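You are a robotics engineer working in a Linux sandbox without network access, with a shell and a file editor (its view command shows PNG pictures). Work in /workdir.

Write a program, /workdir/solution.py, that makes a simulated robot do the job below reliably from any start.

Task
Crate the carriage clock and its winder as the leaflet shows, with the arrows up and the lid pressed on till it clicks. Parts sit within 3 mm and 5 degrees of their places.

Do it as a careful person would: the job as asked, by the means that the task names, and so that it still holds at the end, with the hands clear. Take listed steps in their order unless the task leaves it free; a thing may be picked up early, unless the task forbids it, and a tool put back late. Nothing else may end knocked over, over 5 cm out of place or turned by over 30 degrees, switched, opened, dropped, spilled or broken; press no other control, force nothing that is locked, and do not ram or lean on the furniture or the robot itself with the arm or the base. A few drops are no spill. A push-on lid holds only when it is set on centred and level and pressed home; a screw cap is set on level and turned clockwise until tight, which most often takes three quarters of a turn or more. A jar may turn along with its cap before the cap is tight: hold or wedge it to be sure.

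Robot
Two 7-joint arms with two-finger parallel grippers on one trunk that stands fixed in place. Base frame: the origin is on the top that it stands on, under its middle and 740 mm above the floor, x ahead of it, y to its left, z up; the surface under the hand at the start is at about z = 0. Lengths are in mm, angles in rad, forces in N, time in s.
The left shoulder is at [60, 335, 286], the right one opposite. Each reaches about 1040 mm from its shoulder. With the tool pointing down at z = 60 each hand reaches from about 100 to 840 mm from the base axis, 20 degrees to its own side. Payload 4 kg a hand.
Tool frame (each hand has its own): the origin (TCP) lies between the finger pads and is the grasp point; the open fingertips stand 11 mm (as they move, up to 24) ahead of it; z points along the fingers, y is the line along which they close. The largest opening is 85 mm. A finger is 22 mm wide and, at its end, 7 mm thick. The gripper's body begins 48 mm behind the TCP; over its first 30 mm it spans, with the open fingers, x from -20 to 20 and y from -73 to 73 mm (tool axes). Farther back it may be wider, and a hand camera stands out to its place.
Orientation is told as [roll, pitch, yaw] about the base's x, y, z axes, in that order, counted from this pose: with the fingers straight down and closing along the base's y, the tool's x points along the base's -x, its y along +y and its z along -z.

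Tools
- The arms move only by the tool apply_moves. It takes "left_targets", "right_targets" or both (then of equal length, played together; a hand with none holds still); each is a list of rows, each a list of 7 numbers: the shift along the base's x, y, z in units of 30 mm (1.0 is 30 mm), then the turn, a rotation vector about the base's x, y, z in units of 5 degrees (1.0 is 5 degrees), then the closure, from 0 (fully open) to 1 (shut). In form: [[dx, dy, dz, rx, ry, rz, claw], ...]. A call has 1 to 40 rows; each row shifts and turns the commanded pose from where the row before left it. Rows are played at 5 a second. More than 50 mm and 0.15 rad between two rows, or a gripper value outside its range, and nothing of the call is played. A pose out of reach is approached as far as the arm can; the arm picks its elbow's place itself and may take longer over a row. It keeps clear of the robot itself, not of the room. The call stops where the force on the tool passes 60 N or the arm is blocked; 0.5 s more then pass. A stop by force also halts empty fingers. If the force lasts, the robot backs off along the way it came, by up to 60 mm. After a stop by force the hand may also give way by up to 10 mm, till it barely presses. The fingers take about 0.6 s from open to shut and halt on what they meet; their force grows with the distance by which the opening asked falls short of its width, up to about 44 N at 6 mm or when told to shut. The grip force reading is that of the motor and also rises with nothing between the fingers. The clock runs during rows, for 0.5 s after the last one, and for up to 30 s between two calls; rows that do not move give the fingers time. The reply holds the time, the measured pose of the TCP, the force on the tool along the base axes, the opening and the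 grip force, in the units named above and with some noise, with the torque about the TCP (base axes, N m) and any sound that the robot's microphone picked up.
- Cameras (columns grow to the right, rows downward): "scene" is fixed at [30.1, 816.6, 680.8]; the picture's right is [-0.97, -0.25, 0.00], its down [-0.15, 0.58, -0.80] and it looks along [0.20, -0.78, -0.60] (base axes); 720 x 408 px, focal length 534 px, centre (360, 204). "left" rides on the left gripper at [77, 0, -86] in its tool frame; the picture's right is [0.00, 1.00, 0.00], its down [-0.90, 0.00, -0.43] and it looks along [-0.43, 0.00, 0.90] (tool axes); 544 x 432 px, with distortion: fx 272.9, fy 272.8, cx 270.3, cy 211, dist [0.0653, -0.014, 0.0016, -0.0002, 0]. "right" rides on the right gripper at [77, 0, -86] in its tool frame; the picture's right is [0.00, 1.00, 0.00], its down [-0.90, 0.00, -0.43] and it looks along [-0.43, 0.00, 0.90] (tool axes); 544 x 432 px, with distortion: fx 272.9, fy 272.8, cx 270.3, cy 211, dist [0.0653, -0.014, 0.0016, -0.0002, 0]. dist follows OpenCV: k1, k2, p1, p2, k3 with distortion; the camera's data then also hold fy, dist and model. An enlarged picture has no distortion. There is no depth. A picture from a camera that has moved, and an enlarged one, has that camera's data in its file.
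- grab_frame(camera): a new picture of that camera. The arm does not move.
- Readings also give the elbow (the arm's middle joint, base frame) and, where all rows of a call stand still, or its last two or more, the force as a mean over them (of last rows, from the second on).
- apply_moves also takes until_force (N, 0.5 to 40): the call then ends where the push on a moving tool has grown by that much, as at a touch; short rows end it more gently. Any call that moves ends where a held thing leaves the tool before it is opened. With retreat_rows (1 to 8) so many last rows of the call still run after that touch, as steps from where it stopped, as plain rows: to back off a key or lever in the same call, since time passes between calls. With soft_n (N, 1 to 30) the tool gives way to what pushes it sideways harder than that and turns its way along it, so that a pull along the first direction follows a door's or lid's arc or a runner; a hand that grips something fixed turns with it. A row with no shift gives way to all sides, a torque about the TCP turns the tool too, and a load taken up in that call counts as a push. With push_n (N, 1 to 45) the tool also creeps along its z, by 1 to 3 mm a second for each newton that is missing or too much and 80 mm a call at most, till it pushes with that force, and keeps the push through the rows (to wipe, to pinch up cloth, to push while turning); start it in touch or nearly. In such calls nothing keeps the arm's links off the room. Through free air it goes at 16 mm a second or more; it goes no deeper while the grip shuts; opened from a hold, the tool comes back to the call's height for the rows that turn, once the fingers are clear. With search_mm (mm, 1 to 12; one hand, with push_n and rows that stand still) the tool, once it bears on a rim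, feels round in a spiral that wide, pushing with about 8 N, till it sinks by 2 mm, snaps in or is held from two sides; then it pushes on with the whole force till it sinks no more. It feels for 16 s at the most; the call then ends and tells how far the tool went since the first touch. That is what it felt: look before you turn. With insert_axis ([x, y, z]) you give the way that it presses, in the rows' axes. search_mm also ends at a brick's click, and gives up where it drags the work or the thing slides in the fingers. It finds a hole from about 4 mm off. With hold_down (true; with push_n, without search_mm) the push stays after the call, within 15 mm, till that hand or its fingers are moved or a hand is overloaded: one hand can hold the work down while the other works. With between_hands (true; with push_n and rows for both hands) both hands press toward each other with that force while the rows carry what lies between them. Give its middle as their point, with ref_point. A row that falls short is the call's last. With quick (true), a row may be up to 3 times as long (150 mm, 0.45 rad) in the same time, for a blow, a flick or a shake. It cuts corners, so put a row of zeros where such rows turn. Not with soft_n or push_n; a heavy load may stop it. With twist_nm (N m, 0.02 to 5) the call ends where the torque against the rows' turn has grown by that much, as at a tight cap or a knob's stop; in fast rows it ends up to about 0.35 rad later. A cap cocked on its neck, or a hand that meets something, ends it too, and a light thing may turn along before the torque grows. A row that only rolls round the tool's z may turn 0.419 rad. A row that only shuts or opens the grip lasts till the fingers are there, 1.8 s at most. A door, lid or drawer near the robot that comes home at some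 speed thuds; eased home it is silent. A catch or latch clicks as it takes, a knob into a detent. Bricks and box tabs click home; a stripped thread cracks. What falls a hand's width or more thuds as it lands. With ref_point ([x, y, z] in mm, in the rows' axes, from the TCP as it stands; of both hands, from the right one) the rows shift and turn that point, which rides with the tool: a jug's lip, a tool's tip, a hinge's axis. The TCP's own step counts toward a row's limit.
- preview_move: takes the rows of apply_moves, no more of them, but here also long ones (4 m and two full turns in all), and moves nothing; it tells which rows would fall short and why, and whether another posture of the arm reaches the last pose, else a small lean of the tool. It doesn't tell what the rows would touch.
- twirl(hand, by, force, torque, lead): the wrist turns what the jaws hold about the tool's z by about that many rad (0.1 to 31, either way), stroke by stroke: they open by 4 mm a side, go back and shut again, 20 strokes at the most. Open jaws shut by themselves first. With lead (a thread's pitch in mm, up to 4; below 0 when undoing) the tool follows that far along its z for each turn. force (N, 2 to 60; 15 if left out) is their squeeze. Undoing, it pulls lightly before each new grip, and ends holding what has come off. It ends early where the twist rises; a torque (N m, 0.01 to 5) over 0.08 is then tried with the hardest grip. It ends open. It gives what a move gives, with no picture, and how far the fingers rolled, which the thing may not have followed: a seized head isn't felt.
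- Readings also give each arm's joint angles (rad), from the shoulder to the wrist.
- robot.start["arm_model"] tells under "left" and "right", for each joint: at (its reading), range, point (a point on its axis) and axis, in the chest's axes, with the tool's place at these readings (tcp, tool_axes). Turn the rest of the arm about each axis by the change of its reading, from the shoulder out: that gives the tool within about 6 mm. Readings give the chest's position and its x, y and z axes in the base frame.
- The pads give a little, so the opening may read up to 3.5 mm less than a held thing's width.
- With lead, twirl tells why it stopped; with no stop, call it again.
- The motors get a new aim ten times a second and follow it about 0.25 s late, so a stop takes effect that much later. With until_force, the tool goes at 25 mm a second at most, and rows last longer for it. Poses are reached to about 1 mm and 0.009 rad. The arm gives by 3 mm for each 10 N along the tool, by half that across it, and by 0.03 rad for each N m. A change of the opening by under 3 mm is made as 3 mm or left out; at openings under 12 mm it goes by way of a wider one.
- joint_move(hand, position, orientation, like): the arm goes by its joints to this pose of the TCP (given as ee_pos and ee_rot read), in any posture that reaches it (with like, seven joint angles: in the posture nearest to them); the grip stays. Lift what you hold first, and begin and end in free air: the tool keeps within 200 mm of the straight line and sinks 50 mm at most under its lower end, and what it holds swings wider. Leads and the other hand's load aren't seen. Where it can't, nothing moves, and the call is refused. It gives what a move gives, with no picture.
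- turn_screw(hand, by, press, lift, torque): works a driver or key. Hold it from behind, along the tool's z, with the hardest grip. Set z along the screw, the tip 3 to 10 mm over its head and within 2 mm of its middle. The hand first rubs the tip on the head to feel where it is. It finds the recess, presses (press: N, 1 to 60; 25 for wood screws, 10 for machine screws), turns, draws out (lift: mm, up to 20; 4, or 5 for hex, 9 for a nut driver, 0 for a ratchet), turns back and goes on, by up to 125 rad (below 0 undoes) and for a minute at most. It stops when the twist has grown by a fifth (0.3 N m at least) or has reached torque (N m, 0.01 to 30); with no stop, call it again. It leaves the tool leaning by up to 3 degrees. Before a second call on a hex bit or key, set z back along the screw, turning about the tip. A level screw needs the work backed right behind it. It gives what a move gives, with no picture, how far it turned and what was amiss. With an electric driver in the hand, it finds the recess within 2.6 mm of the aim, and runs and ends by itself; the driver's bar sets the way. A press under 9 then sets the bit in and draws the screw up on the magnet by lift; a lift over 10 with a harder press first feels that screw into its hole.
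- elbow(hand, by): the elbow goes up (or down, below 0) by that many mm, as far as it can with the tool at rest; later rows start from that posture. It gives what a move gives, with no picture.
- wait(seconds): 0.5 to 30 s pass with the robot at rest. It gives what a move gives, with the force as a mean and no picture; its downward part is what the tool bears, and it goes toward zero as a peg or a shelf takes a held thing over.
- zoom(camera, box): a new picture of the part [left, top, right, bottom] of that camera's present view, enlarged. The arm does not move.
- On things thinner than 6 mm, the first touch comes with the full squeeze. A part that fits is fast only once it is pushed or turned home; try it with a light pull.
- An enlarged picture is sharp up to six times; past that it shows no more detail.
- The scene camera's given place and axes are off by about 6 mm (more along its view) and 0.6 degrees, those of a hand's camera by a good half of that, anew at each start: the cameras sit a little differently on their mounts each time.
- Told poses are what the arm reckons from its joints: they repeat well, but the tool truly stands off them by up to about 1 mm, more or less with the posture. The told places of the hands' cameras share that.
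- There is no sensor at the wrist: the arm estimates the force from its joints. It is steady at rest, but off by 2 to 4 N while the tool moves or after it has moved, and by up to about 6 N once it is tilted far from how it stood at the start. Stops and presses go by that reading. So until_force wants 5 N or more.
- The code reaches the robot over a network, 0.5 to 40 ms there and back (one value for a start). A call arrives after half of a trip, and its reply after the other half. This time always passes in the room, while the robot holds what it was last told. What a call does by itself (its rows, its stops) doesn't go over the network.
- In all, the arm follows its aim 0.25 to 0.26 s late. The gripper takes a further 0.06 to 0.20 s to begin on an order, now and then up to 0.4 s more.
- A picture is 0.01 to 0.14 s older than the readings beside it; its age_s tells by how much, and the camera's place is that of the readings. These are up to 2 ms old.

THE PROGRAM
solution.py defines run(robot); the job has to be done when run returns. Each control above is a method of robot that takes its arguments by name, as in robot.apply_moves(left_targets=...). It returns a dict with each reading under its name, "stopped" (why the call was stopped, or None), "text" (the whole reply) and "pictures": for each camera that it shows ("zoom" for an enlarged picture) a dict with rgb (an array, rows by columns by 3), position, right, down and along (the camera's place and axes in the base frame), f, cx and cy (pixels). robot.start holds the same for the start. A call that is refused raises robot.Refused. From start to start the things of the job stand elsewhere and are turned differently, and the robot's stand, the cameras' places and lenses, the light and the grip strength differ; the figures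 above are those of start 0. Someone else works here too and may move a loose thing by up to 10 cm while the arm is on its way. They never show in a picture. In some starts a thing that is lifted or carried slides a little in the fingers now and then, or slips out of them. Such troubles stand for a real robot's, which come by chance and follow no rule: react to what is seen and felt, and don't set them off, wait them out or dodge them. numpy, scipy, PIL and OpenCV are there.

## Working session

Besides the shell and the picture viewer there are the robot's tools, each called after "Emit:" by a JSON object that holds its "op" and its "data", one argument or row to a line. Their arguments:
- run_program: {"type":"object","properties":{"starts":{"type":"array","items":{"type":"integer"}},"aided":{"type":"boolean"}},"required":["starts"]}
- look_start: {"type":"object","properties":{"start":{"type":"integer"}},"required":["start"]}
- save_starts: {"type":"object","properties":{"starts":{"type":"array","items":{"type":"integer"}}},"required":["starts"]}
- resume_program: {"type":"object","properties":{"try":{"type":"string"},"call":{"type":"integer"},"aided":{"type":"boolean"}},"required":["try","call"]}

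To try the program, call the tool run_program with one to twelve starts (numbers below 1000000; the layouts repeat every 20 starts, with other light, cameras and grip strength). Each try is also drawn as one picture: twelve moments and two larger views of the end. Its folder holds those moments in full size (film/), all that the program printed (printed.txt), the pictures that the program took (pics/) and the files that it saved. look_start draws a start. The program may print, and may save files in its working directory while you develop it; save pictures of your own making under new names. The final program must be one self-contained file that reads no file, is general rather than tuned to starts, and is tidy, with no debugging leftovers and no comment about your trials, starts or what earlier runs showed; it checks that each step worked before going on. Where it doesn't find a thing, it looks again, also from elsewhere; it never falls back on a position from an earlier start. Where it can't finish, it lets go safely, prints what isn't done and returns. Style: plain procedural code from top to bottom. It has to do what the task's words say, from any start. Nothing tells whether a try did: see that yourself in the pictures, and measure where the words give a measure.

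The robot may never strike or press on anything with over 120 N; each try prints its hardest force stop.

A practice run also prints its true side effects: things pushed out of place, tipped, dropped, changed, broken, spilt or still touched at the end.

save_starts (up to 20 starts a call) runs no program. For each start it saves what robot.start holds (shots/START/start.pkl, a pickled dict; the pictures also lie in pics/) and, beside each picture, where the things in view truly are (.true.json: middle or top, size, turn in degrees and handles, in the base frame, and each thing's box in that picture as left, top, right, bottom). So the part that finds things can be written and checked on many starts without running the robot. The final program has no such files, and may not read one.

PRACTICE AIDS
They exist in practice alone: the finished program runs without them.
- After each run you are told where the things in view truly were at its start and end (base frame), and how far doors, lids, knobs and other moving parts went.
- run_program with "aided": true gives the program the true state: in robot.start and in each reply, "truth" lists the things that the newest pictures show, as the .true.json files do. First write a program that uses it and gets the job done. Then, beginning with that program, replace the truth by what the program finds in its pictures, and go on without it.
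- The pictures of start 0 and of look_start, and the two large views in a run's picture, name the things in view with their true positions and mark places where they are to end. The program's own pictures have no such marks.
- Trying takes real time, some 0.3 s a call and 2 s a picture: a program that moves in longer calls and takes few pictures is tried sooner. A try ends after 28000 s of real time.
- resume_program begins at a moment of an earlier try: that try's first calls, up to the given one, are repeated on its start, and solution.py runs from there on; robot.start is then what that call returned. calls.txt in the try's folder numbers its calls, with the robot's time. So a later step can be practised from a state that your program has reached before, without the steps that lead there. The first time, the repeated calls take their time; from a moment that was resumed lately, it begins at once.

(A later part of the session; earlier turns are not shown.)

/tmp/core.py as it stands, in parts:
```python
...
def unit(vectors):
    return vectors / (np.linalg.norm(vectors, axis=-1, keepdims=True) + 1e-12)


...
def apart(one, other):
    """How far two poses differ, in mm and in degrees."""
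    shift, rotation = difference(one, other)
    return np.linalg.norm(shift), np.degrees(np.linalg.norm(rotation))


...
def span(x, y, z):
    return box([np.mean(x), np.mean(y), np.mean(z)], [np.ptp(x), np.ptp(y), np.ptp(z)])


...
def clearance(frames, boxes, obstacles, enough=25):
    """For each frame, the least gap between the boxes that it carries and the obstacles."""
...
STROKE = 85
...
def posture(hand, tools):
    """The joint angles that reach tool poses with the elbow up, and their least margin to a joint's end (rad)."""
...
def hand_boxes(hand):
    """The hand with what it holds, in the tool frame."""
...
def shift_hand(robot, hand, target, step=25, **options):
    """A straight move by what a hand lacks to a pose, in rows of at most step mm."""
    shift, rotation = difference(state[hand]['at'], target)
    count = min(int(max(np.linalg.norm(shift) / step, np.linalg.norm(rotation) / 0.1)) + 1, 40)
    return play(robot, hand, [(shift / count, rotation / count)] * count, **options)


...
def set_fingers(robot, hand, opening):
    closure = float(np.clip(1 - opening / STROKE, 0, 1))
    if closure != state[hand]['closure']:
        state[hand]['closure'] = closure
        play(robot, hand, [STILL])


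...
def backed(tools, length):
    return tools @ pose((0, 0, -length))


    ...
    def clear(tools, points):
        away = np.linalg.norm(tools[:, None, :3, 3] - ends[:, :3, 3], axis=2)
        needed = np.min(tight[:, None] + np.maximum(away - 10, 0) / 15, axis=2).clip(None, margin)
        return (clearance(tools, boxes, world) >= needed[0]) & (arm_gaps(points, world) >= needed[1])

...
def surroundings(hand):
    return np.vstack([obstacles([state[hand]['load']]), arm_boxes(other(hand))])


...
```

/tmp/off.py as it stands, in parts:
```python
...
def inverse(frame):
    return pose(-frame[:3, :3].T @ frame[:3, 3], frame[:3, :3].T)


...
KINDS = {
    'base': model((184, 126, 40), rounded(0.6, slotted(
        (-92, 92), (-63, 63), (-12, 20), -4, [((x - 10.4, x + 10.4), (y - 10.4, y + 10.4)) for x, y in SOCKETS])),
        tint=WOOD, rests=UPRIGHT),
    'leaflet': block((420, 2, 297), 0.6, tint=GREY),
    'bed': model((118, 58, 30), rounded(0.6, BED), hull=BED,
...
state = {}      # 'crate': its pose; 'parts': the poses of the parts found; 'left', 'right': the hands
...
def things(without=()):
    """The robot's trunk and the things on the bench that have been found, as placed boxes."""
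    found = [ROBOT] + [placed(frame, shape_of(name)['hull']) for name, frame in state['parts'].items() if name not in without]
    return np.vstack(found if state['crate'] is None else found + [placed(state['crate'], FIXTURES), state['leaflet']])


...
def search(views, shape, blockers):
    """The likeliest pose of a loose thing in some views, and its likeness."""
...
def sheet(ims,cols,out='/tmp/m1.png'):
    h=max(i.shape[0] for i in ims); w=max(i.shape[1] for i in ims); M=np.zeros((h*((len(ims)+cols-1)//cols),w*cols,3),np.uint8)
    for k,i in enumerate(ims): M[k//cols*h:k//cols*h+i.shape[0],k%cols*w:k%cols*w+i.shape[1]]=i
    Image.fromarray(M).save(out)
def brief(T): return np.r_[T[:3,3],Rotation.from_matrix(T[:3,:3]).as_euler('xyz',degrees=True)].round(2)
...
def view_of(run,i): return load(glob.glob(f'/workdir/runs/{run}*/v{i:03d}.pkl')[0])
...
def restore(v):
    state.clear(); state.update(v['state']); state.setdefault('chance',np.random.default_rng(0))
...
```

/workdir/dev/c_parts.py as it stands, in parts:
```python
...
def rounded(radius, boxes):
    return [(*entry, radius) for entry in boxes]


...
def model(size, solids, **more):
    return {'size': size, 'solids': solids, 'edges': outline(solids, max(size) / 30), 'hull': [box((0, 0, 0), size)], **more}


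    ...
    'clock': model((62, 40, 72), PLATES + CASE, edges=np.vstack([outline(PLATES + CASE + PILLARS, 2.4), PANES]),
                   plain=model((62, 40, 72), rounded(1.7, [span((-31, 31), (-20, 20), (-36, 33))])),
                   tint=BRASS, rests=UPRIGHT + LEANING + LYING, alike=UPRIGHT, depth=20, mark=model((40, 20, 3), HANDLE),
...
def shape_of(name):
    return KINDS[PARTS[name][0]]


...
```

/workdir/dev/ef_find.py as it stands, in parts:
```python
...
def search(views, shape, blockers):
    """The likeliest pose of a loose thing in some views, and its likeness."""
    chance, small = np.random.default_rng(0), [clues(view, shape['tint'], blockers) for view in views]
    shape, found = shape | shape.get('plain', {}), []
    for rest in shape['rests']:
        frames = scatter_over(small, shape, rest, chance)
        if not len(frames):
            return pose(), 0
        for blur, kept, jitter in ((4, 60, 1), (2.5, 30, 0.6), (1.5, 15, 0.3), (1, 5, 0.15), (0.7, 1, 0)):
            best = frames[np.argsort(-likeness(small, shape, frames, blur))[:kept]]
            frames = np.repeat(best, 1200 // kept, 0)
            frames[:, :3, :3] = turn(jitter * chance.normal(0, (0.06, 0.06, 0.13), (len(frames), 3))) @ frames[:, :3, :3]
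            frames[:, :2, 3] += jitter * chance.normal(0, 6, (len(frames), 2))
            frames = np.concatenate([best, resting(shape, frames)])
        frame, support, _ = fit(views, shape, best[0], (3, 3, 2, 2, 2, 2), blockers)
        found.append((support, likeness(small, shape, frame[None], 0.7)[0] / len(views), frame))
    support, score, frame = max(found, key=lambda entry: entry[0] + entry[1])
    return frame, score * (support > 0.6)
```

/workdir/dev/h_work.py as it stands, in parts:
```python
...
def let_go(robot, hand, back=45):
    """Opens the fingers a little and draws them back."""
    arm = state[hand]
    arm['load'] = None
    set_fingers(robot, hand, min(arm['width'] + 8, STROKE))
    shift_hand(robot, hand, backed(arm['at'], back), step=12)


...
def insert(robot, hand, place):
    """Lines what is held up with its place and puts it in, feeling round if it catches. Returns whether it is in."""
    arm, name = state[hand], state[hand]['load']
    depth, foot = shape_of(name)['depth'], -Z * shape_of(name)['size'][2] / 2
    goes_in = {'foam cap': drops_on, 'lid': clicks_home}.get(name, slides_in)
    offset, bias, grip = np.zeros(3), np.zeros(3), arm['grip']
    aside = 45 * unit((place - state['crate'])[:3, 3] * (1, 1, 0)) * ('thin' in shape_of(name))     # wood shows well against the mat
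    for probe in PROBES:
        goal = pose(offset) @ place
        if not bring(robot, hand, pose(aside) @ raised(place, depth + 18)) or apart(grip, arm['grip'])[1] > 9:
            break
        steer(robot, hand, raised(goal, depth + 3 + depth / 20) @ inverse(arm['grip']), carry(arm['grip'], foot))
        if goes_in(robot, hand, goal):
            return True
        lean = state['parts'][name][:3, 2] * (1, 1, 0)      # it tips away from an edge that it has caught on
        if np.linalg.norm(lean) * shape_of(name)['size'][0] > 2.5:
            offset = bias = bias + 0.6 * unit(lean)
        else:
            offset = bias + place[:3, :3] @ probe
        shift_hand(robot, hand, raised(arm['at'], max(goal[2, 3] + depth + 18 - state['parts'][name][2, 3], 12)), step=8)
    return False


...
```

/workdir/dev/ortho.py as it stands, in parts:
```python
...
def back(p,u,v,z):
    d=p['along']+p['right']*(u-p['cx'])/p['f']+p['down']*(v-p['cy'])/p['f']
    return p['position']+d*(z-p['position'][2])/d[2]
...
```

View /workdir/runs/036_start67/film.png

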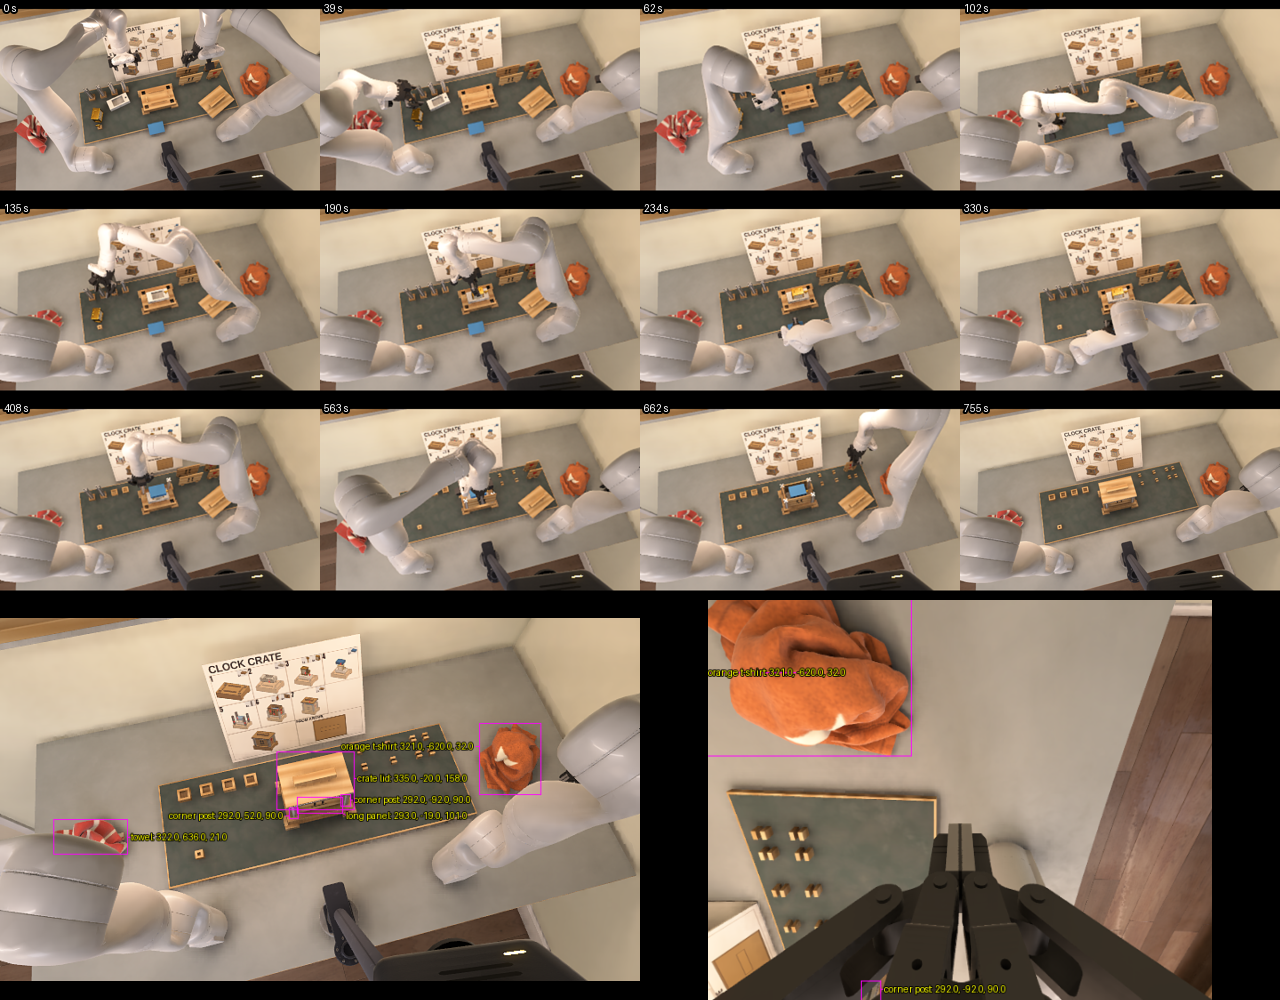

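```bash
cd /workdir && cat dev/lg dev/vs; dev/lg 036_start67 "plan foam cap" 75 | cut -c1-190
```

```text
#!/bin/bash
# lg RUN [from-regex] [lines] [all]
f=$(ls -d /workdir/runs/$1*/log.txt | head -1)
if [ -n "$4" ]; then cat $f; else grep -v "^\[[0-9 ]*\]     \(joint\|apply\).* o [0-9.]* *\({[^}]*}\)\? *$" $f; fi | sed -n "/${2:-.}/,\$p" | sed 's/  */ /g; s/\[ /[/g; s/ \]/]/g; s/\. / /g' | cut -c1-190 | head -${3:-60}
#!/usr/bin/env python3
# vs RUN cols id id ... (fK = fit K first view)
import sys
exec(open('/tmp/off.py').read())
run,cols=sys.argv[1],int(sys.argv[2]); ims=[]
for a in sys.argv[3:]:
    if a[0]=='f': ims+=showfit(run,int(a[1:]),1,slice(0,1))
    elif a[0]=='F': ims+=showfit(run,int(a[1:]),1)
    else: ims.append(np.clip(view_of(run,int(a))['rgb'],0,255).astype(np.uint8))
sheet(ims,cols)
[127 185] plan foam cap n 24 final True right w 58 o 80.0 slant 20/19 goal [0 0 135.5 0 0 0.] 
[132 190] fit #38 see_site v[43, 44, 45] sup 0.92 n 414 d [1.19 0.2] [0.08 -0.75 0.92 -0.11 0.02 -0.16] 
[135 194] refit #39 see_part v[46] sup [1.0] n 132 d [0.6 0.2] [-46.8 -162.7 22.6 25.7 0 -0.2] 
[141 200] refit #40 see_part v[47] sup [1.0] n 132 d [0.3 0.2] [-46.6 -162.5 22.5 25.6 -0.1 -0.3] 
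[145 205] refit #42 see_load v[48] sup [0.49, 0.97] n 117 d [2.9 6.5] [-45.5 -165.6 66.5 19.2 0.2 -2.3] 
[145 205] pick -> True 
[148 208] refit #43 see_load v[49] sup [0.94] n 116 d [0.3 0.7] [0.6 -0.6 165.9 -0.8 -0.1 -0.7] 
[152 213] lower to 146.9 F [0.8 0.4 2.4] o 52.5 part [-0.1 -0.5 147 -0.2 -0.2 -0.3] 
[155 215] refit #46 drops_on v[50] sup [0.2, 0.47, 1.0] n 132 d [4.7 12.] [-2.9 -1.2 140 0.1 -12 0.3] 
[155 215] refit #49 drops_on v[50] sup [0.56, 0.56, 1.0] n 132 d [7.6 11.9] [-2.8 -1.2 140 0.1 -12.1 0.3] 
[156 217] drops_on -> False 
[159 219] refit #50 see_load v[51] sup [0.94] n 124 d [0.7 0.7] [0.2 -0 165.6 -0.4 -0.9 -0.] 
[162 225] refit #51 see_load v[52] sup [0.94] n 124 d [0.2 0.2] [-47 -162.7 57.1 25.4 0.3 -0.2] 
[168 232] lower to 28.5 F [-0.6 -0.5 2.1] o 58.8 part [-46.8 -162.8 28.9 26 0.1 -0.2] 
[169 234] lower to 20.5 F [0.2 -0.6 4.4] o 58.8 part [-47.7 -163.3 21.9 25.7 -0.1 -0.3] 
[171 237] move_part foam cap ==> lost 
[175 250] search (84, 58, 23) v[53, 54] 0.53 [-48.89 -163.84 22.77 24.37 0.28 -0.04] 2.0s
[175 250] inspect -> True 2.1s
[175 250] plan foam cap n 4 final True right w 58 o 80.0 slant 38/30 goal [0 0 135.5 0 0 0.] 
[180 254] fit #52 see_site v[55, 56, 57] sup 0.88 n 314 d [1.2 0.35] [0.69 -0.87 0.45 0 -0.18 0.3] 
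[183 258] refit #54 see_part v[58] sup [0.85, 0.94] n 132 d [1.3 0.4] [-47.8 -164.2 22.2 24.5 -0.1 -0.2] 
[189 264] refit #55 see_part v[59] sup [1.0] n 132 d [0.6 0.3] [-47.6 -163.6 22.2 24.7 -0.3 -0.2] 
[193 269] refit #57 see_load v[60] sup [0.66, 0.98] n 116 d [2 3.3] [-45.7 -163.8 67.2 21.4 -0.2 -0.6] 
[193 269] pick -> True 
[196 273] refit #58 see_load v[61] sup [0.88, 0.89, 0.88] n 116 d [0.5 0.2] [0.7 -0.4 165.8 -0 -0.4 0.4] 
[202 280] lower to 146.4 F [-0.1 0.8 2.7] o 52.1 part [0.5 -0.4 147.2 -0.4 0.1 -0.1] 
[205 282] refit #63 drops_on v[62] sup [0.14, 0.48, 0.98] n 132 d [5.3 12.] [-2.9 -1.1 140.2 0 -12.2 0.6] 
[205 282] refit #66 drops_on v[62] sup [0.51, 0.58, 0.98] n 132 d [7.7 12.4] [-2.9 -1.1 140.2 -0 -12.3 0.6] 
[206 283] drops_on -> False 
[209 286] refit #67 see_load v[63] sup [1.0] n 116 d [0.7 0.3] [0.4 -0.3 165.2 0.3 -0.2 -0.1] 
[212 290] refit #68 see_load v[64] sup [1.0] n 117 d [0.2 0.1] [-47.8 -164 56.8 24.7 -0.3 -0.2] 
[218 297] lower to 28.2 F [0.4 0.4 2.] o 58.4 part [-47.6 -163.6 28 24.2 -0.2 -0.3] 
[219 299] lower to 20.2 F [0 1.1 7.5] o 58.4 part [-47.9 -163.9 21.9 24.3 -0.3 -0.4] 
[221 302] move_part foam cap ==> lost 
[226 312] search (84, 58, 23) v[65, 66] 0.53 [-48.17 -164.26 22.18 23.86 -0.01 -0.26] 1.7s
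[226 312] inspect -> True 1.9s
[226 312] plan foam cap n 4 final True right w 58 o 80.0 slant 38/30 goal [0 0 135.5 0 0 0.] 
[231 317] fit #69 see_site v[67, 68, 69] sup 0.89 n 311 d [1.24 0.33] [0.76 -0.87 0.43 -0.03 -0.14 0.3] 
[234 321] refit #70 see_part v[70] sup [0.98] n 132 d [0.3 0.2] [-48.1 -164.6 22.3 24 -0 -0.4] 
[240 326] refit #72 see_part v[71] sup [0.86, 0.89, 0.9] n 132 d [0.8 0.2] [-47.8 -163.9 22.2 24.2 -0.1 -0.3] 
[244 331] refit #75 see_load v[72] sup [0.67, 0.93] n 116 d [2 3.4] [-45.8 -164.7 67.1 20.7 -0.1 -0.6] 
[244 331] pick -> True 
[247 335] refit #76 see_load v[73] sup [0.91, 0.91] n 116 d [0.1 0.3] [0.7 -0.5 165.8 -0.4 0 0.5] 
[253 342] lower to 146.4 F [-0.8 0.9 2.1] o 53.5 part [0.4 -0.8 146.5 -0.3 0 0.] 
[256 344] refit #78 drops_on v[74] sup [0.98] n 132 d [1.2 0.3] [1.2 -1.1 135.2 0.2 -0.2 0.3] 
[256 344] drops_on -> True 
[259 346] refit #79 see_part v[75] sup [1.0] n 132 d [1.2 0.1] [0.9 -1.1 134.9 -0 -0.2 0.4] 
[259 346] move_part foam cap ==> placed 
[259 346] plan post 1 n 206 final True right w 20 o 42.0 slant 0/0 goal [72 43 89.5 0 0 0.] 
[265 352] fit #80 see_site v[76, 77, 78] sup 0.96 n 288 d [1.08 0.16] [0.69 -0.73 -0.42 0.02 -0.04 0.16] 
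[267 355] refit #81 see_part v[79] sup [0.98] n 156 d [0.7 0.2] [-169.3 100.1 77.2 0.2 -0 0.1] 
[273 360] refit #82 see_part v[80] sup [0.95] n 154 d [0.2 0.2] [-169.2 100 77.3 0.2 0 -0.] 
[277 365] refit #83 see_load v[81] sup [0.96] n 136 d [0.7 0.2] [-169 99.5 122.4 -0.3 0.1 0.2] 
[277 365] pick -> True 
[279 368] refit #84 see_load v[82] sup [0.97] n 136 d [0.4 0.1] [73 43.1 131.9 0 0 0.] 
[285 376] lower to 107.2 F [-2 -0.1 0.2] o 19.9 part [72.9 42.5 106.4 0 0.1 0.1] 
[286 376] refit #85 see_load v[83] sup [0.99] n 115 d [0.4 0.1] [72.8 42.7 106.7 -0 0.2 0.] 
[287 378] lower to 101.2 F [-1.7 1.1 1.] o 19.9 part [72.6 43 101.4 -0 0.2 0.] 
[288 378] refit #86 see_load v[84] sup [0.98] n 112 d [0.3 0.] [72.5 43.2 101.6 -0 0.2 0.] 
[289 380] lower to 89.2 F [-0.4 1 3.5] o 19.9 part [72.5 43.3 89.8 -0 0.2 0.] 
[289 380] slides_in -> True 
[292 382] refit #87 see_part v[85] sup [0.95] n 150 d [0.3 0.1] [72.6 42.7 89.2 -0 0 0.2] 
[292 382] move_part post 1 ==> placed 
[292 382] plan post 2 n 185 final True right w 20 o 42.0 slant 0/0 goal [-72 43 89.5 0 0 0.] 
[297 385] fit #88 see_site v[86, 87, 88] sup 0.95 n 281 d [1.36 0.3] [1.27 -0.44 -0.18 -0.07 0.06 0.28] 
[299 388] refit #89 see_part v[89] sup [0.98] n 156 d [0.6 0.1] [-234.4 99.9 77.5 0.1 -0 -0.] 
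[304 392] refit #90 see_part v[90] sup [0.98] n 154 d [0.1 0.2] [-234.3 100 77.6 -0.1 0 -0.1] 
[308 397] refit #91 see_load v[91] sup [0.93, 0.93] n 136 d [0.6 0.3] [-234.4 99.3 122.2 -0.4 0.1 0.4] 
[308 397] pick -> True 
[310 400] refit #93 see_load v[92] sup [0.96] n 136 d [0.2 0.1] [-70.9 42.5 131.8 -0.4 0.1 0.4] 
[316 408] lower to 107.3 F [0.1 -1.1 0.5] o 19.9 part [-71.2 42.5 108.3 -0.2 0.4 0.4] 
[317 408] refit #94 see_load v[93] sup [0.98] n 116 d [0.5 0.1] [-71.2 42.8 108.7 -0.3 0.4 0.4] 
[318 410] lower to 101.3 F [1.4 0 1.2] o 19.9 part [-71.2 42.7 101.7 -0.1 0.4 0.4] 
[319 410] refit #95 see_load v[94] sup [0.95] n 112 d [0.3 0.1] [-71.2 42.8 102 -0.2 0.5 0.5] 
[320 412] lower to 89.3 F [-0.1 -1.1 4.] o 19.9 part [-71.3 42.9 89.9 -0.4 0.4 0.5] 
```

```bash
cd /workdir && grep -n "" runs/036_start66/log.txt | grep -v "    apply" | awk -F'[][ ]' '$2>=150 && $2<=190' | cut -c1-170 | uniq -c -f3 | head -60; echo; grep -n "" runs/036_start69/log.txt | awk -F'[][ ]' '$2>=158 && $2<=185' | cut -c1-220
```

```text
      1 177:[150 237]     joint l [-142.6   31.   269.1] F [-1.0, 0.1, -4.0] o 63.6   
      1 178:[151 241]     joint l [-325.3  -27.6  164.2] F [-1.5, 2.6, -4.7] o 63.6   
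      1 179:[152 243]     joint l [-387.4    0.2   90.9] F [-3.2, 2.8, -3.4] o 63.6   
      1 180:[153 243] refit #51 see_load v[46] sup [0.81, 0.84, 0.83, 0.86] n 248 d [0.2 0.9] [-380.3    0.1   84.3   -1.    -0.1   90. ] 
      1 181:[154 243] refit #54 see_load v[47] sup [0.87, 0.86, 0.83] n 237 d [0.1 0.2] [-380.4    0.1   84.4   -1.2   -0.2   89.9] 
      1 188:[160 250] lower to 56.0 F [-2.3  2.8 -3.2] o 63.6 part [-379.8   -0.    56.5    0.1   -0.    90. ] 
      1 190:[161 252] lower to 48.0 F [-4.4  2.7  1.9] o 63.3 part [-379.9    0.5   50.     0.2   -0.2   90. ] 
      1 193:[163 255] move_part clock ==> lost 1.1s
      8 194:[163 255] travel FAILED 
      1 202:[163 255] travel FAILED 1.1s
      1 203:[163 255] travel FAILED 1.2s
      1 204:[163 255] travel FAILED 
      1 205:[163 255] travel FAILED 1.1s
      6 206:[163 255] travel FAILED 
      2 212:[163 255] travel FAILED 1.0s
      1 214:[163 255] travel FAILED 1.1s
      1 215:[163 255] travel FAILED 1.3s
      1 216:[163 255] travel FAILED 1.1s
      1 217:[163 255] travel FAILED 
      1 218:[163 255] inspect -> False 22.5s
      1 219:[164 280]     joint l [-382.8  -26.1  191.3] F [-1.8, 2.6, -2.6] o 69.9   
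      1 220:[165 282]     joint l [-376.     1.1  332.7] F [-0.6, 2.8, -0.5] o 69.9   
      1 221:[166 282] search (62, 40, 72) v[48] 0.69 [-374.51   -0.81   48.88   11.89    0.21  -89.88] 1.2s
      1 222:[167 286]     joint l [-382.4  -32.   213.4] F [-0.9, 0.5, 1.2] o 69.9   
      1 223:[169 292]     joint l [-382.1   -4.4  217. ] F [-1.9, 2.0, -0.6] o 69.9   
      1 224:[170 292] search (62, 40, 72) v[49, 50] 0.50 [-379.72    0.74   49.8    -0.78    0.36   90.19] 3.0s
      1 225:[170 292] fit #57 right_way_round v[49, 50] sup 0.77 n 102 d [0.45 0.05] [-380.13   -0.27   49.79   -0.09    0.4    90.64] 
      1 226:[170 292] fit #58 right_way_round v[49, 50] sup 0.51 n 122 d [0.37 0.15] [-380.26    0.08   50.45    0.12   -0.51  -89.34] 
      1 227:[170 292] fit #59 right_way_round v[49] sup 0.57 n 51 d [0.25 0.05] [-379.43   -3.32   51.1   -50.06  -88.56  140.72] 
      1 228:[170 292] fit #60 right_way_round v[49] sup 0.52 n 51 d [1.21 0.24] [-380.11   -2.3    51.56   49.82   88.56  -39.72] 
      1 229:[170 292] inspect -> True 4.0s
      1 230:[170 292] plan clock n 45 final True left w 40 o 62.0 slant 0/0 goal [  0.   0. 100.   0.   0.   0.] 
      1 232:[172 300]     joint l [  0.4  -0.3 173.6] F [-0.6, 1.5, -0.3] o 62.1   
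      1 233:[175 300] fit #61 see_site v[51, 52, 53] sup 0.97 n 280 d [1.22 0.16] [-0.58 -0.38 -1.01  0.03 -0.09 -0.12] 
      1 234:[176 303]     joint l [-205.5   40.3  245. ] F [-0.8, 1.3, -1.0] o 62.1   
      1 235:[177 306]     joint l [-380.3   -0.1  139.9] F [0.1, 0.9, -0.7] o 62.1   
      1 236:[178 306] refit #63 see_part v[54] sup [0.89, 0.97] n 203 d [1.1 2. ] [-380.3    0.2   49.2    0.5   -1.5   90.4] 
      1 240:[182 310] refit #64 see_part v[55] sup [0.97] n 201 d [0.2 0.1] [-380.     0.2   49.2    0.4   -1.5   90.6] 
      1 244:[186 315] refit #65 see_load v[56] sup [0.86, 0.86, 0.87] n 191 d [0.4 0.1] [-380.2    0.7   95.2    0.8   -1.5   90.6] 
      1 245:[186 315] pick -> True 
      1 246:[187 318]     joint l [-186.5  -21.7  153.5] F [-1.4, 1.3, -4.4] o 39.9   
      1 247:[188 321]     joint l [ -1.3  -0.2 171. ] F [-1.1, 2.7, -5.0] o 39.9   
      1 248:[189 321] refit #69 see_load v[57] sup [0.84, 0.97] n 184 d [0.8 1.2] [ -0.3  -0.3 136.8  -0.4   0.9   0.1] 

182:[158 264] fit #40 see_site v[53, 54, 55] sup 0.93 n 256 d [2.01 0.4 ] [-1.61  1.21 -0.05 -0.08  0.31  0.25] 
183:[159 266]     joint r [-15.5 -87.8 194.1] F [-1.3, -0.7, 0.2] o 80.3   
184:[160 268]     joint r [  46.3 -152.2   93.2] F [-0.6, -0.2, -1.6] o 80.3   
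185:[161 268] refit #41 see_part v[56] sup [1.0] n 132 d [1.3 0.4] [  46.8 -152.6   24.9   -0.1   -0.2  -14.3] 
186:[162 270]     apply r [  46.2 -152.2   69.6] F [0.6, -1.3, 0.4] o 80.3   
187:[163 271]     apply r [  47.  -152.8   69.8] F [0.0, -0.7, -0.3] o 80.3   
188:[164 272]     apply r [  45.7 -152.7   69.9] F [-1.6, -1.2, -1.2] o 80.3   
189:[165 273]     apply r [  47.  -152.2   69.8] F [-0.7, -3.0, 0.7] o 80.3   
190:[166 274]     apply r [  46.3 -152.5   69.5] F [-1.1, -1.8, 0.2] o 80.3   
191:[167 274] refit #42 see_part v[57] sup [1.0] n 132 d [0.3 0.2] [  46.9 -152.6   24.6    0.    -0.2  -14.2] 
192:[168 276]     apply r [  47.4 -152.8   37.6] F [-0.7, -2.1, 1.7] o 80.3 {'until_force': 12}  
193:[169 278]     apply r [  47.5 -152.8   37.1] F [-1.3, -2.2, 0.3] o 54.8  STOP ['stopped in row 1 (right hand): the held thing left the tool; the commanded pose is now the measured one']
194:[170 280]     apply r [  47.6 -152.6   83. ] F [-0.5, -3.3, -1.2] o 54.5   
195:[171 280] refit #43 see_load v[58] sup [1.0] n 113 d [0.3 0.2] [  46.8 -152.3   70.7   -0.    -0.3  -14.1] 
196:[171 280] pick -> True 
197:[172 281]     joint r [ -0.3 -80.9 177.9] F [-1.8, 0.0, -0.9] o 54.5   
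198:[173 283]     joint r [  0.    1.1 177.7] F [-2.8, -1.6, -0.9] o 54.5   
199:[174 283] refit #44 see_load v[59] sup [1.0] n 113 d [0.  0.2] [ -1.    1.1 165.4   0.1  -0.    0.5] 
200:[175 284]     apply r [  0.1   1.  163.1] F [-0.5, -0.9, -0.5] o 54.5   
201:[176 285]     apply r [ -0.    1.9 164.2] F [0.3, -1.0, -0.8] o 54.5   
202:[177 286]     apply r [  0.    1.5 162.8] F [-1.7, -1.8, -0.1] o 54.5   
203:[178 288]     apply r [  0.3   1.4 163.1] F [-1.3, -1.0, 0.1] o 54.5   
204:[179 289]     apply r [  0.3   1.3 163.9] F [-1.2, -1.8, -0.2] o 54.5   
205:[180 290]     apply r [  0.3   1.3 158.3] F [0.2, -1.7, 1.8] o 54.5 {'until_force': 8}  
206:[180 290] lower to 146.0 F [ 0.2 -1.7  1.8] o 54.5 part [ -0.8   1.3 146.   -0.1   0.5   0. ] 
207:[181 291]     apply r [  0.4   1.3 158.2] F [0.0, -1.8, 1.6] o 62.3   
208:[182 292]     apply r [  0.3   1.3 158.3] F [-0.1, -1.8, 1.6] o 62.3   
209:[183 292] refit #45 drops_on v[60] sup [0.98] n 132 d [0.6 0.5] [ -1.1   1.3 134.9  -0.1  -0.2   0.2] 
210:[183 292] drops_on -> True 
211:[184 293]     apply r [  0.3   1.3 158.3] F [0.0, -1.8, 1.6] o 66.4   
212:[185 295]     apply r [  1.1   0.9 203. ] F [-0.2, -0.1, -2.6] o 66.4   
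```

```bash
cd /workdir && cat dev/y_off.py; sed -n 160,194p runs/036_start66/log.txt | cut -c1-200; dev/lg 036_start69 "plan clock" 8; grep -n -B6 -A8 "inspect -> False" runs/036_start69/log.txt runs/036_start78/log.txt | grep -v "    joint" | cut -c22-200
```

```text
# offline helpers
import pickle,glob,json,time,sys
from PIL import Image
np.set_printoptions(precision=2,suppress=True,linewidth=170)
NONE=np.zeros((0,15))
def load(f,opening=None):
    q=pickle.load(open(f,'rb'))
    if 'at' in q: 
        v=dict(q); v['rgb']=(cv2.imdecode(q['rgb'],1) if q['rgb'].ndim==1 else q['rgb']).astype(np.float32); return v
    v=dict(q); v.update(rgb=q['rgb'].astype(np.float32),at=pose(q['position'],np.c_[q['right'],q['down'],q['along']]),centre=np.array([q['cx'],q['cy']]))
    v['hand']=moved(q['tool'][None],gripper(opening))[0] if opening is not None else NONE
    return v
def draw(v,items,zoom=2,blockers=NONE,gain=1.):
    im=cv2.resize(np.clip(v['rgb']*gain,0,255).astype(np.uint8),None,fx=zoom,fy=zoom,interpolation=cv2.INTER_CUBIC)
    for sh,fr,col in items:
        p,_=seen_edges(v,sh,fr,np.vstack([blockers,v['hand']]))
        for u in project(v,p)[0]: cv2.circle(im,tuple(int(round(c*8)) for c in (u+.5)*zoom-.5),10,col,-1,cv2.LINE_AA,3)
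    return im
def sheet(ims,cols,out='/tmp/m1.png'):
    h=max(i.shape[0] for i in ims); w=max(i.shape[1] for i in ims); M=np.zeros((h*((len(ims)+cols-1)//cols),w*cols,3),np.uint8)
    for k,i in enumerate(ims): M[k//cols*h:k//cols*h+i.shape[0],k%cols*w:k%cols*w+i.shape[1]]=i
    Image.fromarray(M).save(out)
def brief(T): return np.r_[T[:3,3],Rotation.from_matrix(T[:3,:3]).as_euler('xyz',degrees=True)].round(2)
def truths(s):
    T=[]
    for c in ('scene','left','right'): T+=json.load(open(f'/workdir/shots/{s%20}/pics/000_{c}.true.json'))['things']
    return {t['name']:t for t in T}
def view_of(run,i): return load(glob.glob(f'/workdir/runs/{run}*/v{i:03d}.pkl')[0])
def fits_of(run): return pickle.load(open(glob.glob(f'/workdir/runs/{run}*/fits.pkl')[0],'rb'))
def restore(v):
    state.clear(); state.update(v['state']); state.setdefault('chance',np.random.default_rng(0))
def showfit(run,k,zoom=1,which=None):
    f=fits_of(run)[k]; sh=f['shape']
    return [draw(view_of(run,i),[(sh,f['result'][0],(255,0,255))],zoom,f['blockers']) for i in f['views'][which or slice(None)]]
def prof(v,frame,a,b,w=(0,0,0),thr=4,res=0.05):
    from scipy.ndimage import gaussian_filter1d as g
    from scipy.signal import find_peaks
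    a=np.array(a,float);b=np.array(b,float);L=np.linalg.norm(b-a);s=np.arange(0,L,res); acc=0
    for k in np.linspace(-1,1,15):
        u=project(v,carry(frame,a+np.outer(s/L,b-a)+k*np.array(w)))[0]
        acc=acc+cv2.remap(v['rgb'],u[None].astype(np.float32),None,cv2.INTER_CUBIC)[0]/15
    d=g(acc,0.12/res,axis=0,order=1)/res; m=np.linalg.norm(d,axis=1)
    pk,_=find_peaks(m,height=thr,prominence=thr); i=np.argmax(abs(b-a))
    return [(round(float((a+(b-a)*s[k]/L)[i]),2),int(np.sign(d[k].sum())*m[k])) for k in pk]
def ortho(v,frame,o,u,w,U,W,res=8,gain=1.,tick=5):
    a,b=np.meshgrid(np.arange(U[0],U[1],1/res),np.arange(W[1],W[0],-1/res))
    P=np.array(o,float)+a[...,None]*np.array(u)+b[...,None]*np.array(w)
    im=np.clip(gain*cv2.remap(v['rgb'],project(v,carry(frame,P))[0].astype(np.float32),None,cv2.INTER_CUBIC),0,255).astype(np.uint8)
    for x in range(int(np.ceil(U[0]/tick))*tick,int(U[1]),tick):
        for y in range(int(np.ceil(W[0]/tick))*tick,int(W[1]),tick):
            cv2.circle(im,(int((x-U[0])*res),int((W[1]-y)*res)),2 if x%(2*tick)==0 and y%(2*tick)==0 else 1,(0,255,255) if x*y else (255,0,0),-1)
    return im
[135 210] inspect -> True 4.6s
[135 210] plan clock n 5 final False left w 62 o 70.0 slant 45/45 goal [-380.      0.     50.      0.      0.     90.15] 
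[136 218]     joint l [ 287.1 -124.1  105.9] F [-0.7, 2.1, 0.9] o 70.5   
[137 220]     joint l [225.9 -20.   78.7] F [1.7, 0.1, 0.2] o 70.5   
[138 220] refit #43 see_part v[43] sup [0.88, 0.89, 0.92] n 262 d [0.5 1.4] [180.1 -20.1  33.4  91.4   0.7  90.7] 
[139 221]     apply l [209.4 -19.4  61.7] F [2.4, 0.8, 0.7] o 70.5   
[140 222]     apply l [210.  -18.9  61.3] F [1.9, 1.1, 1.0] o 70.5   
[141 224]     apply l [209.6 -19.3  61.4] F [0.9, 1.0, 1.7] o 70.5   
[142 225]     apply l [209.3 -19.2  61.2] F [-0.3, -0.2, 2.0] o 70.5   
[143 226]     apply l [209.4 -19.2  61. ] F [1.7, 0.6, 2.2] o 70.5   
[144 226] refit #44 see_part v[44] sup [0.92, 0.92] n 227 d [0.3 0.2] [180.4 -20.1  33.2  91.3   0.6  90.6] 
[145 228]     apply l [186.3 -20.1  40.7] F [1.5, -0.5, 0.9] o 70.5 {'until_force': 12}  
[146 229]     apply l [186.8 -20.3  39.9] F [1.0, -0.2, 0.8] o 63.9   
[147 231]     apply l [185.1 -19.9  84.7] F [1.7, -0.9, -4.2] o 63.6   
[148 231] refit #46 see_load v[45] sup [0.85, 0.82, 0.85, 0.84] n 260 d [0.4 0.2] [178.3 -19.9  77.9  91.6   1.   90.5] 
[148 231] pick -> True 
[149 234]     joint l [149.7 -60.9 206.8] F [0.4, 0.6, -4.4] o 63.6   
[150 237]     joint l [-142.6   31.   269.1] F [-1.0, 0.1, -4.0] o 63.6   
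[151 241]     joint l [-325.3  -27.6  164.2] F [-1.5, 2.6, -4.7] o 63.6   
[152 243]     joint l [-387.4    0.2   90.9] F [-3.2, 2.8, -3.4] o 63.6   
[153 243] refit #51 see_load v[46] sup [0.81, 0.84, 0.83, 0.86] n 248 d [0.2 0.9] [-380.3    0.1   84.3   -1.    -0.1   90. ] 
[154 243] refit #54 see_load v[47] sup [0.87, 0.86, 0.83] n 237 d [0.1 0.2] [-380.4    0.1   84.4   -1.2   -0.2   89.9] 
[155 244]     apply l [-386.1   -1.    80.9] F [-1.8, 3.2, -3.8] o 63.6   
[156 245]     apply l [-387.3    0.8   81.2] F [-2.9, 2.4, -3.6] o 63.6   
[157 246]     apply l [-386.5   -0.    80.6] F [-3.8, 2.9, -3.3] o 63.6   
[158 247]     apply l [-386.8    0.1   81. ] F [-2.7, 2.3, -4.6] o 63.6   
[159 248]     apply l [-386.7    0.4   80.4] F [-3.3, 3.3, -3.5] o 63.6   
[160 250]     apply l [-386.6    0.1   63.2] F [-2.3, 2.8, -3.2] o 63.6 {'until_force': 8}  
[160 250] lower to 56.0 F [-2.3  2.8 -3.2] o 63.6 part [-379.8   -0.    56.5    0.1   -0.    90. ] 
[161 252]     apply l [-386.7    0.6   56.7] F [-4.4, 2.7, 1.9] o 63.3 {'until_force': 8}  
[161 252] lower to 48.0 F [-4.4  2.7  1.9] o 63.3 part [-379.9    0.5   50.     0.2   -0.2   90. ] 
[162 254]     apply l [-386.8    0.6   56.8] F [-4.0, 3.0, -1.0] o 69.9   
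[163 255]     apply l [-418.8   -0.    87.9] F [-2.8, 2.8, -1.0] o 69.9   
[163 255] move_part clock ==> lost 1.1s
[163 255] travel FAILED 
[115 185] plan clock n 7 final True left w 62 o 84.0 slant 0/0 goal [0 0 100 0 0 0.] 
[120 199] fit #24 see_site v[41, 42, 43] sup 0.95 n 356 d [1.75 0.45] [-0.47 1.62 -0.44 0.32 -0.04 0.31] 
[123 207] refit #26 see_part v[44] sup [0.8, 0.94] n 264 d [0.6 0.4] [-285.2 25.4 49.7 -0.3 -0.4 179.9] 
[125 208] refit #27 see_part v[45] sup [0.86, 0.83, 0.81, 0.81] n 273 d [0.3 0.6] [-285.4 25.2 49.6 -0.9 -0.6 -180.] 
[129 214] refit #31 see_load v[46] sup [0.79, 0.79, 0.8, 0.8] n 266 d [0.3 0.4] [-284.6 25.5 95.7 -0.2 0.2 179.8] 
[129 214] pick -> True 
[132 221] refit #35 see_load v[47] sup [0.98] n 275 d [0.1 0.2] [0 1.1 137.6 0.5 0 0.3] 
[138 229] lower to 113.6 F [-0.3 0.3 -0.7] o 62.1 part [-0.5 1.3 113.5 0.4 0.1 0.3] 
txt-114-[100 156]     apply l [ 46.4  14.7 167.3] F [0.5, 0.4, 1.1] o 31.9   
txt-115-[101 156] refit #18 see_part v[33] sup [0.94] n 77 d [0.8 0.2] [46.3  0.  88.2 -0.3 -0.1  0.2] 
txt-116-[101 156] move_part winder ==> placed 
txt-119-[105 166] search (62, 40, 72) v[34, 35] 0.00 [-285.19   24.55   50.13    0.8     0.46  179.44] 2.5s
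txt:120:[105 166] inspect -> False 2.6s
txt-122-[107 172] search (62, 40, 72) v[36] 0.09 [ 78.54 -21.5   54.69   2.09  -5.58 -85.74] 
txt-124-[109 174] search (62, 40, 72) v[37] 0.10 [ 81.54 -33.51  54.13  -0.61   8.15  -1.08] 
txt-126-[111 176] search (62, 40, 72) v[38] 0.53 [-285.31   23.55   48.41   -1.49    0.16   -0.33] 

txt-181-[155 228]     apply l [183.6 -43.4  81.2] F [-0.5, 0.3, 2.3] o 70.8   
txt-182-[156 230]     apply l [206.  -65.3 112.2] F [1.4, 1.3, 0.6] o 70.8   
txt-183-[156 230] move_part clock ==> lost 1.1s
txt-186-[160 240] search (62, 40, 72) v[48, 49] 0.00 [181.29 -40.27  50.47  -0.1   -0.29  47.48] 2.7s
txt:187:[160 240] inspect -> False 2.8s
txt-189-[162 244] search (62, 40, 72) v[50] 0.63 [175.07 -41.91  50.93   4.39   8.5   46.73] 1.3s
txt-192-[166 254] search (62, 40, 72) v[51, 52] 0.52 [181.38 -40.43  50.57  -0.17  -0.4   47.35] 3.4s
txt-193-[166 254] fit #55 right_way_round v[51, 52] sup 0.95 n 117 d [0.39 0.08] [ 180.74  -40.42   50.72   -0.18    0.24 -133.73] 
txt-194-[166 254] fit #56 right_way_round v[51] sup 0.59 n 66 d [1.14 0.19] [183.15 -37.1   53.1  -82.57  89.52 -35.04] 
txt-195-[166 254] fit #57 right_way_round v[51] sup 0.58 n 51 d [1.09 0.09] [183.28 -37.28  53.08  84.93 -89.5  142.48] 
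```

```bash
cd /workdir && cat > /tmp/t1.py <<'E'
exec(open('/tmp/off.py').read())
_f=fit
def fit(*a,**k):
    r=_f(*a,**k); print('   fit',round(r[1],2),r[2],brief(inverse(state['crate'])@r[0])); return r
for run,ids in (('036_start69',(34,35)),('036_start78',(48,49)),('036_start78',(51,52))):
    V=[view_of(run,i) for i in ids]; restore(V[-1])
    print(run, search(V,KINDS['clock'],things(['clock']))[1])
ims=[np.clip(view_of(r,i)['rgb'],0,255).astype(np.uint8) for r,i in (('036_start69',34),('036_start69',35),('036_start78',48),('036_start78',49))]
sheet(ims,2)
E
python /tmp/t1.py
```

```text
   fit 0.69 294 [-285.17   24.62   50.66    1.11   -0.21  179.17]
   fit 0.65 294 [-285.12   24.67   50.75    1.66   -0.19  179.22]
   fit 0.63 294 [-282.36   26.46   52.41   -0.49    3.88 -179.29]
   fit 0.43 318 [-286.75   35.51   44.37   84.58  -10.31    1.28]
   fit 0.64 294 [-283.53   24.13   49.02  -16.83   82.87  -17.22]
036_start69 0.49257060107149253
   fit 0.63 253 [181.55 -40.06  50.17  -0.34  -0.58  47.33]
   fit 0.58 250 [181.47 -40.05  50.23   0.04  -0.59  47.05]
   fit 0.5 243 [180.76 -40.94  51.13   0.34   8.02  48.05]
   fit 0.39 312 [175.73 -28.96  42.51  76.39  -2.44 -41.99]
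   fit 0.58 294 [ 179.61  -41.13   49.69    2.12   84.32 -131.16]
036_start78 0.5136494196744659
   fit 0.56 254 [181.19 -40.51  50.8   -0.02  -0.53  46.71]
   fit 0.6 250 [181.26 -40.13  50.36   0.52  -0.43  46.22]
   fit 0.56 269 [181.09 -40.58  50.58  -0.07   0.26  47.09]
   fit 0.44 312 [171.15 -35.5   48.09 104.81  -1.18 -42.59]
   fit 0.63 294 [181.31 -39.21  50.    -1.08  82.26  45.26]
036_start78 0.0
```

View /tmp/m1.png

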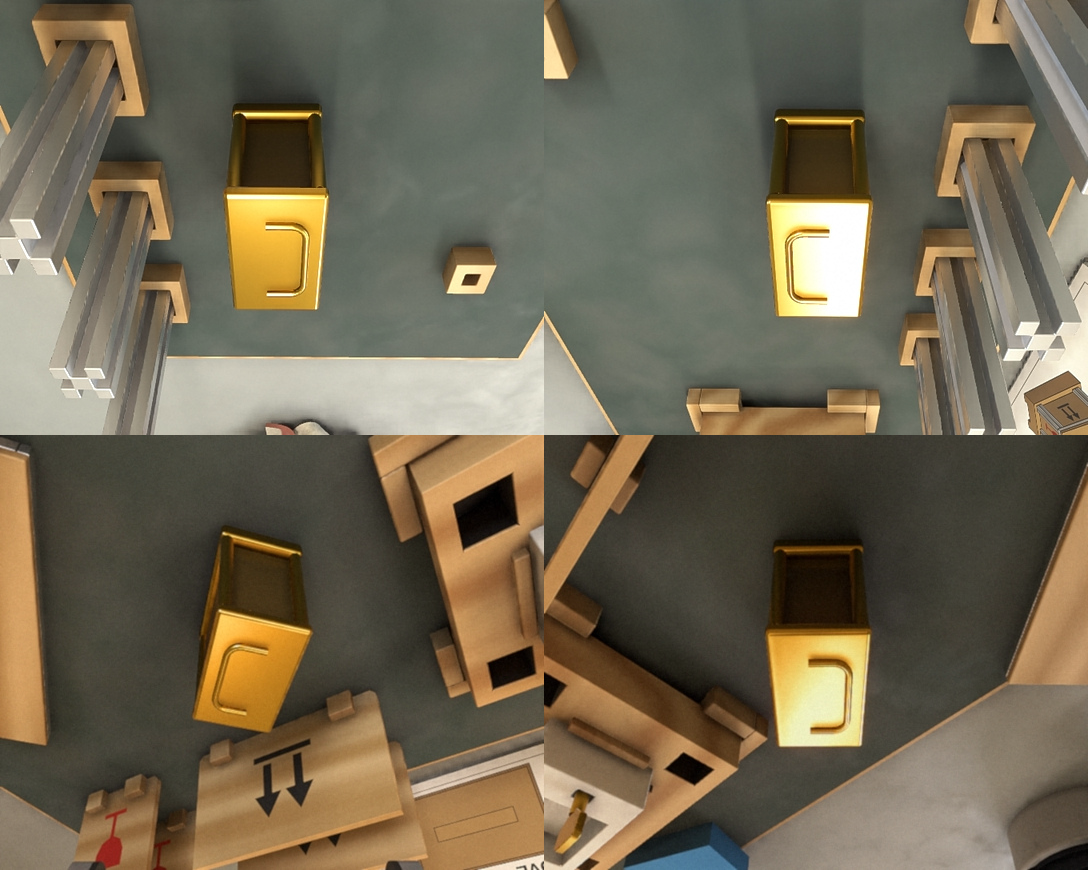

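```bash
cd /workdir && python - <<'E'
import re
def sub(f,a,b):
    s=open(f).read(); assert s.count(a)==1,(f,a,s.count(a)); open(f,'w').write(s.replace(a,b))
sub('dev/c_parts.py',"plain=model((62, 40, 72), rounded(1.7, [span((-31, 31), (-20, 20), (-36, 33))])),","plain=model((62, 40, 72), rounded(1.7, [span((-31, 31), (-20, 20), (-36, 33))]), proof=0.45),")
sub('dev/ef_find.py',"return frame, score * (support > 0.6)","return frame, score * (support > shape.get('proof', 0.6))")
sub('dev/h_work.py','''    """Opens the fingers a little and draws them back."""
    arm = state[hand]
    arm['load'] = None
    set_fingers(robot, hand, min(arm['width'] + 8, STROKE))
    shift_hand(robot, hand, backed(arm['at'], back), step=12)
''','''    """Opens the fingers a little and draws them back, farther than told if that gets them clear."""
    arm = state[hand]
    arm['load'] = None
    set_fingers(robot, hand, min(arm['width'] + 8, STROKE))
    tools = np.array([backed(arm['at'], back * factor) for factor in (1, 1.35, 1.7)])
    room = np.where(posture(hand, tools)[1] > 0, clearance(tools, hand_boxes(hand), surroundings(hand), 10), -np.inf)
    shift_hand(robot, hand, tools[room.argmax()], step=12)
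''')
sub('dev/h_work.py',"or apart(grip, arm['grip'])[1] > 9:","or apart(grip, arm['grip'])[1] > (20 if cup else 9):")
sub('dev/h_work.py',"    offset, bias, grip = np.zeros(3), np.zeros(3), arm['grip']\n","    offset, bias, grip, cup = np.zeros(3), np.zeros(3), arm['grip'], name == 'foam cap'\n")
sub('dev/h_work.py',"""        lean = state['parts'][name][:3, 2] * (1, 1, 0)      # it tips away from an edge that it has caught on
        if np.linalg.norm(lean) * shape_of(name)['size'][0] > 2.5:
            offset = bias = bias + 0.6 * unit(lean)
""","""        lean = state['parts'][name][:3, 2] * (1, 1, 0)      # a peg that has caught tips toward its hole, a cup the other way
        if np.linalg.norm(lean) * shape_of(name)['size'][0] > 2.5:
            offset = bias = bias + (-0.9 if cup else 0.6) * unit(lean)
""")
E
grep -h -A3 "drops_on -> False" runs/0[23]*/log.txt | grep -c "drops_on"; for r in runs/0[23]*; do grep -B2 -H "drops_on -> False" $r/log.txt 2>/dev/null| grep "refit" | tail -n +1 | cut -c1-170; done | head -20; cat dev/x_res.py; cat /tmp/short.py
```

```text
2
runs/036_start67/log.txt-[155 215] refit #49 drops_on v[50] sup [0.56, 0.56, 1.0] n 132 d [ 7.6 11.9] [ -2.8  -1.2 140.    0.1 -12.1   0.3] 
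runs/036_start67/log.txt-[205 282] refit #66 drops_on v[62] sup [0.51, 0.58, 0.98] n 132 d [ 7.7 12.4] [ -2.9  -1.1 140.2  -0.  -12.3   0.6] 

def resume_state(robot,run,vid):
    import glob
    q=pickle.load(open(glob.glob(f'/workdir/runs/{run}*/v{vid:03d}.pkl')[0],'rb'))
    state.clear(); state.update(q['state']); state.setdefault('chance',np.random.default_rng(0))
    for h in HANDS:
        p=robot.grab_frame(camera=h)['pictures'][h]
        state[h]['lens']=dict(rgb=p['rgb'],f=p['f'],centre=np.array([p['cx'],p['cy']]))
    note(robot.start)

_install=install
def install(robot,name):
    return _install(robot,name) if name in ('foam bed','winder','clock','foam cap') else True
```

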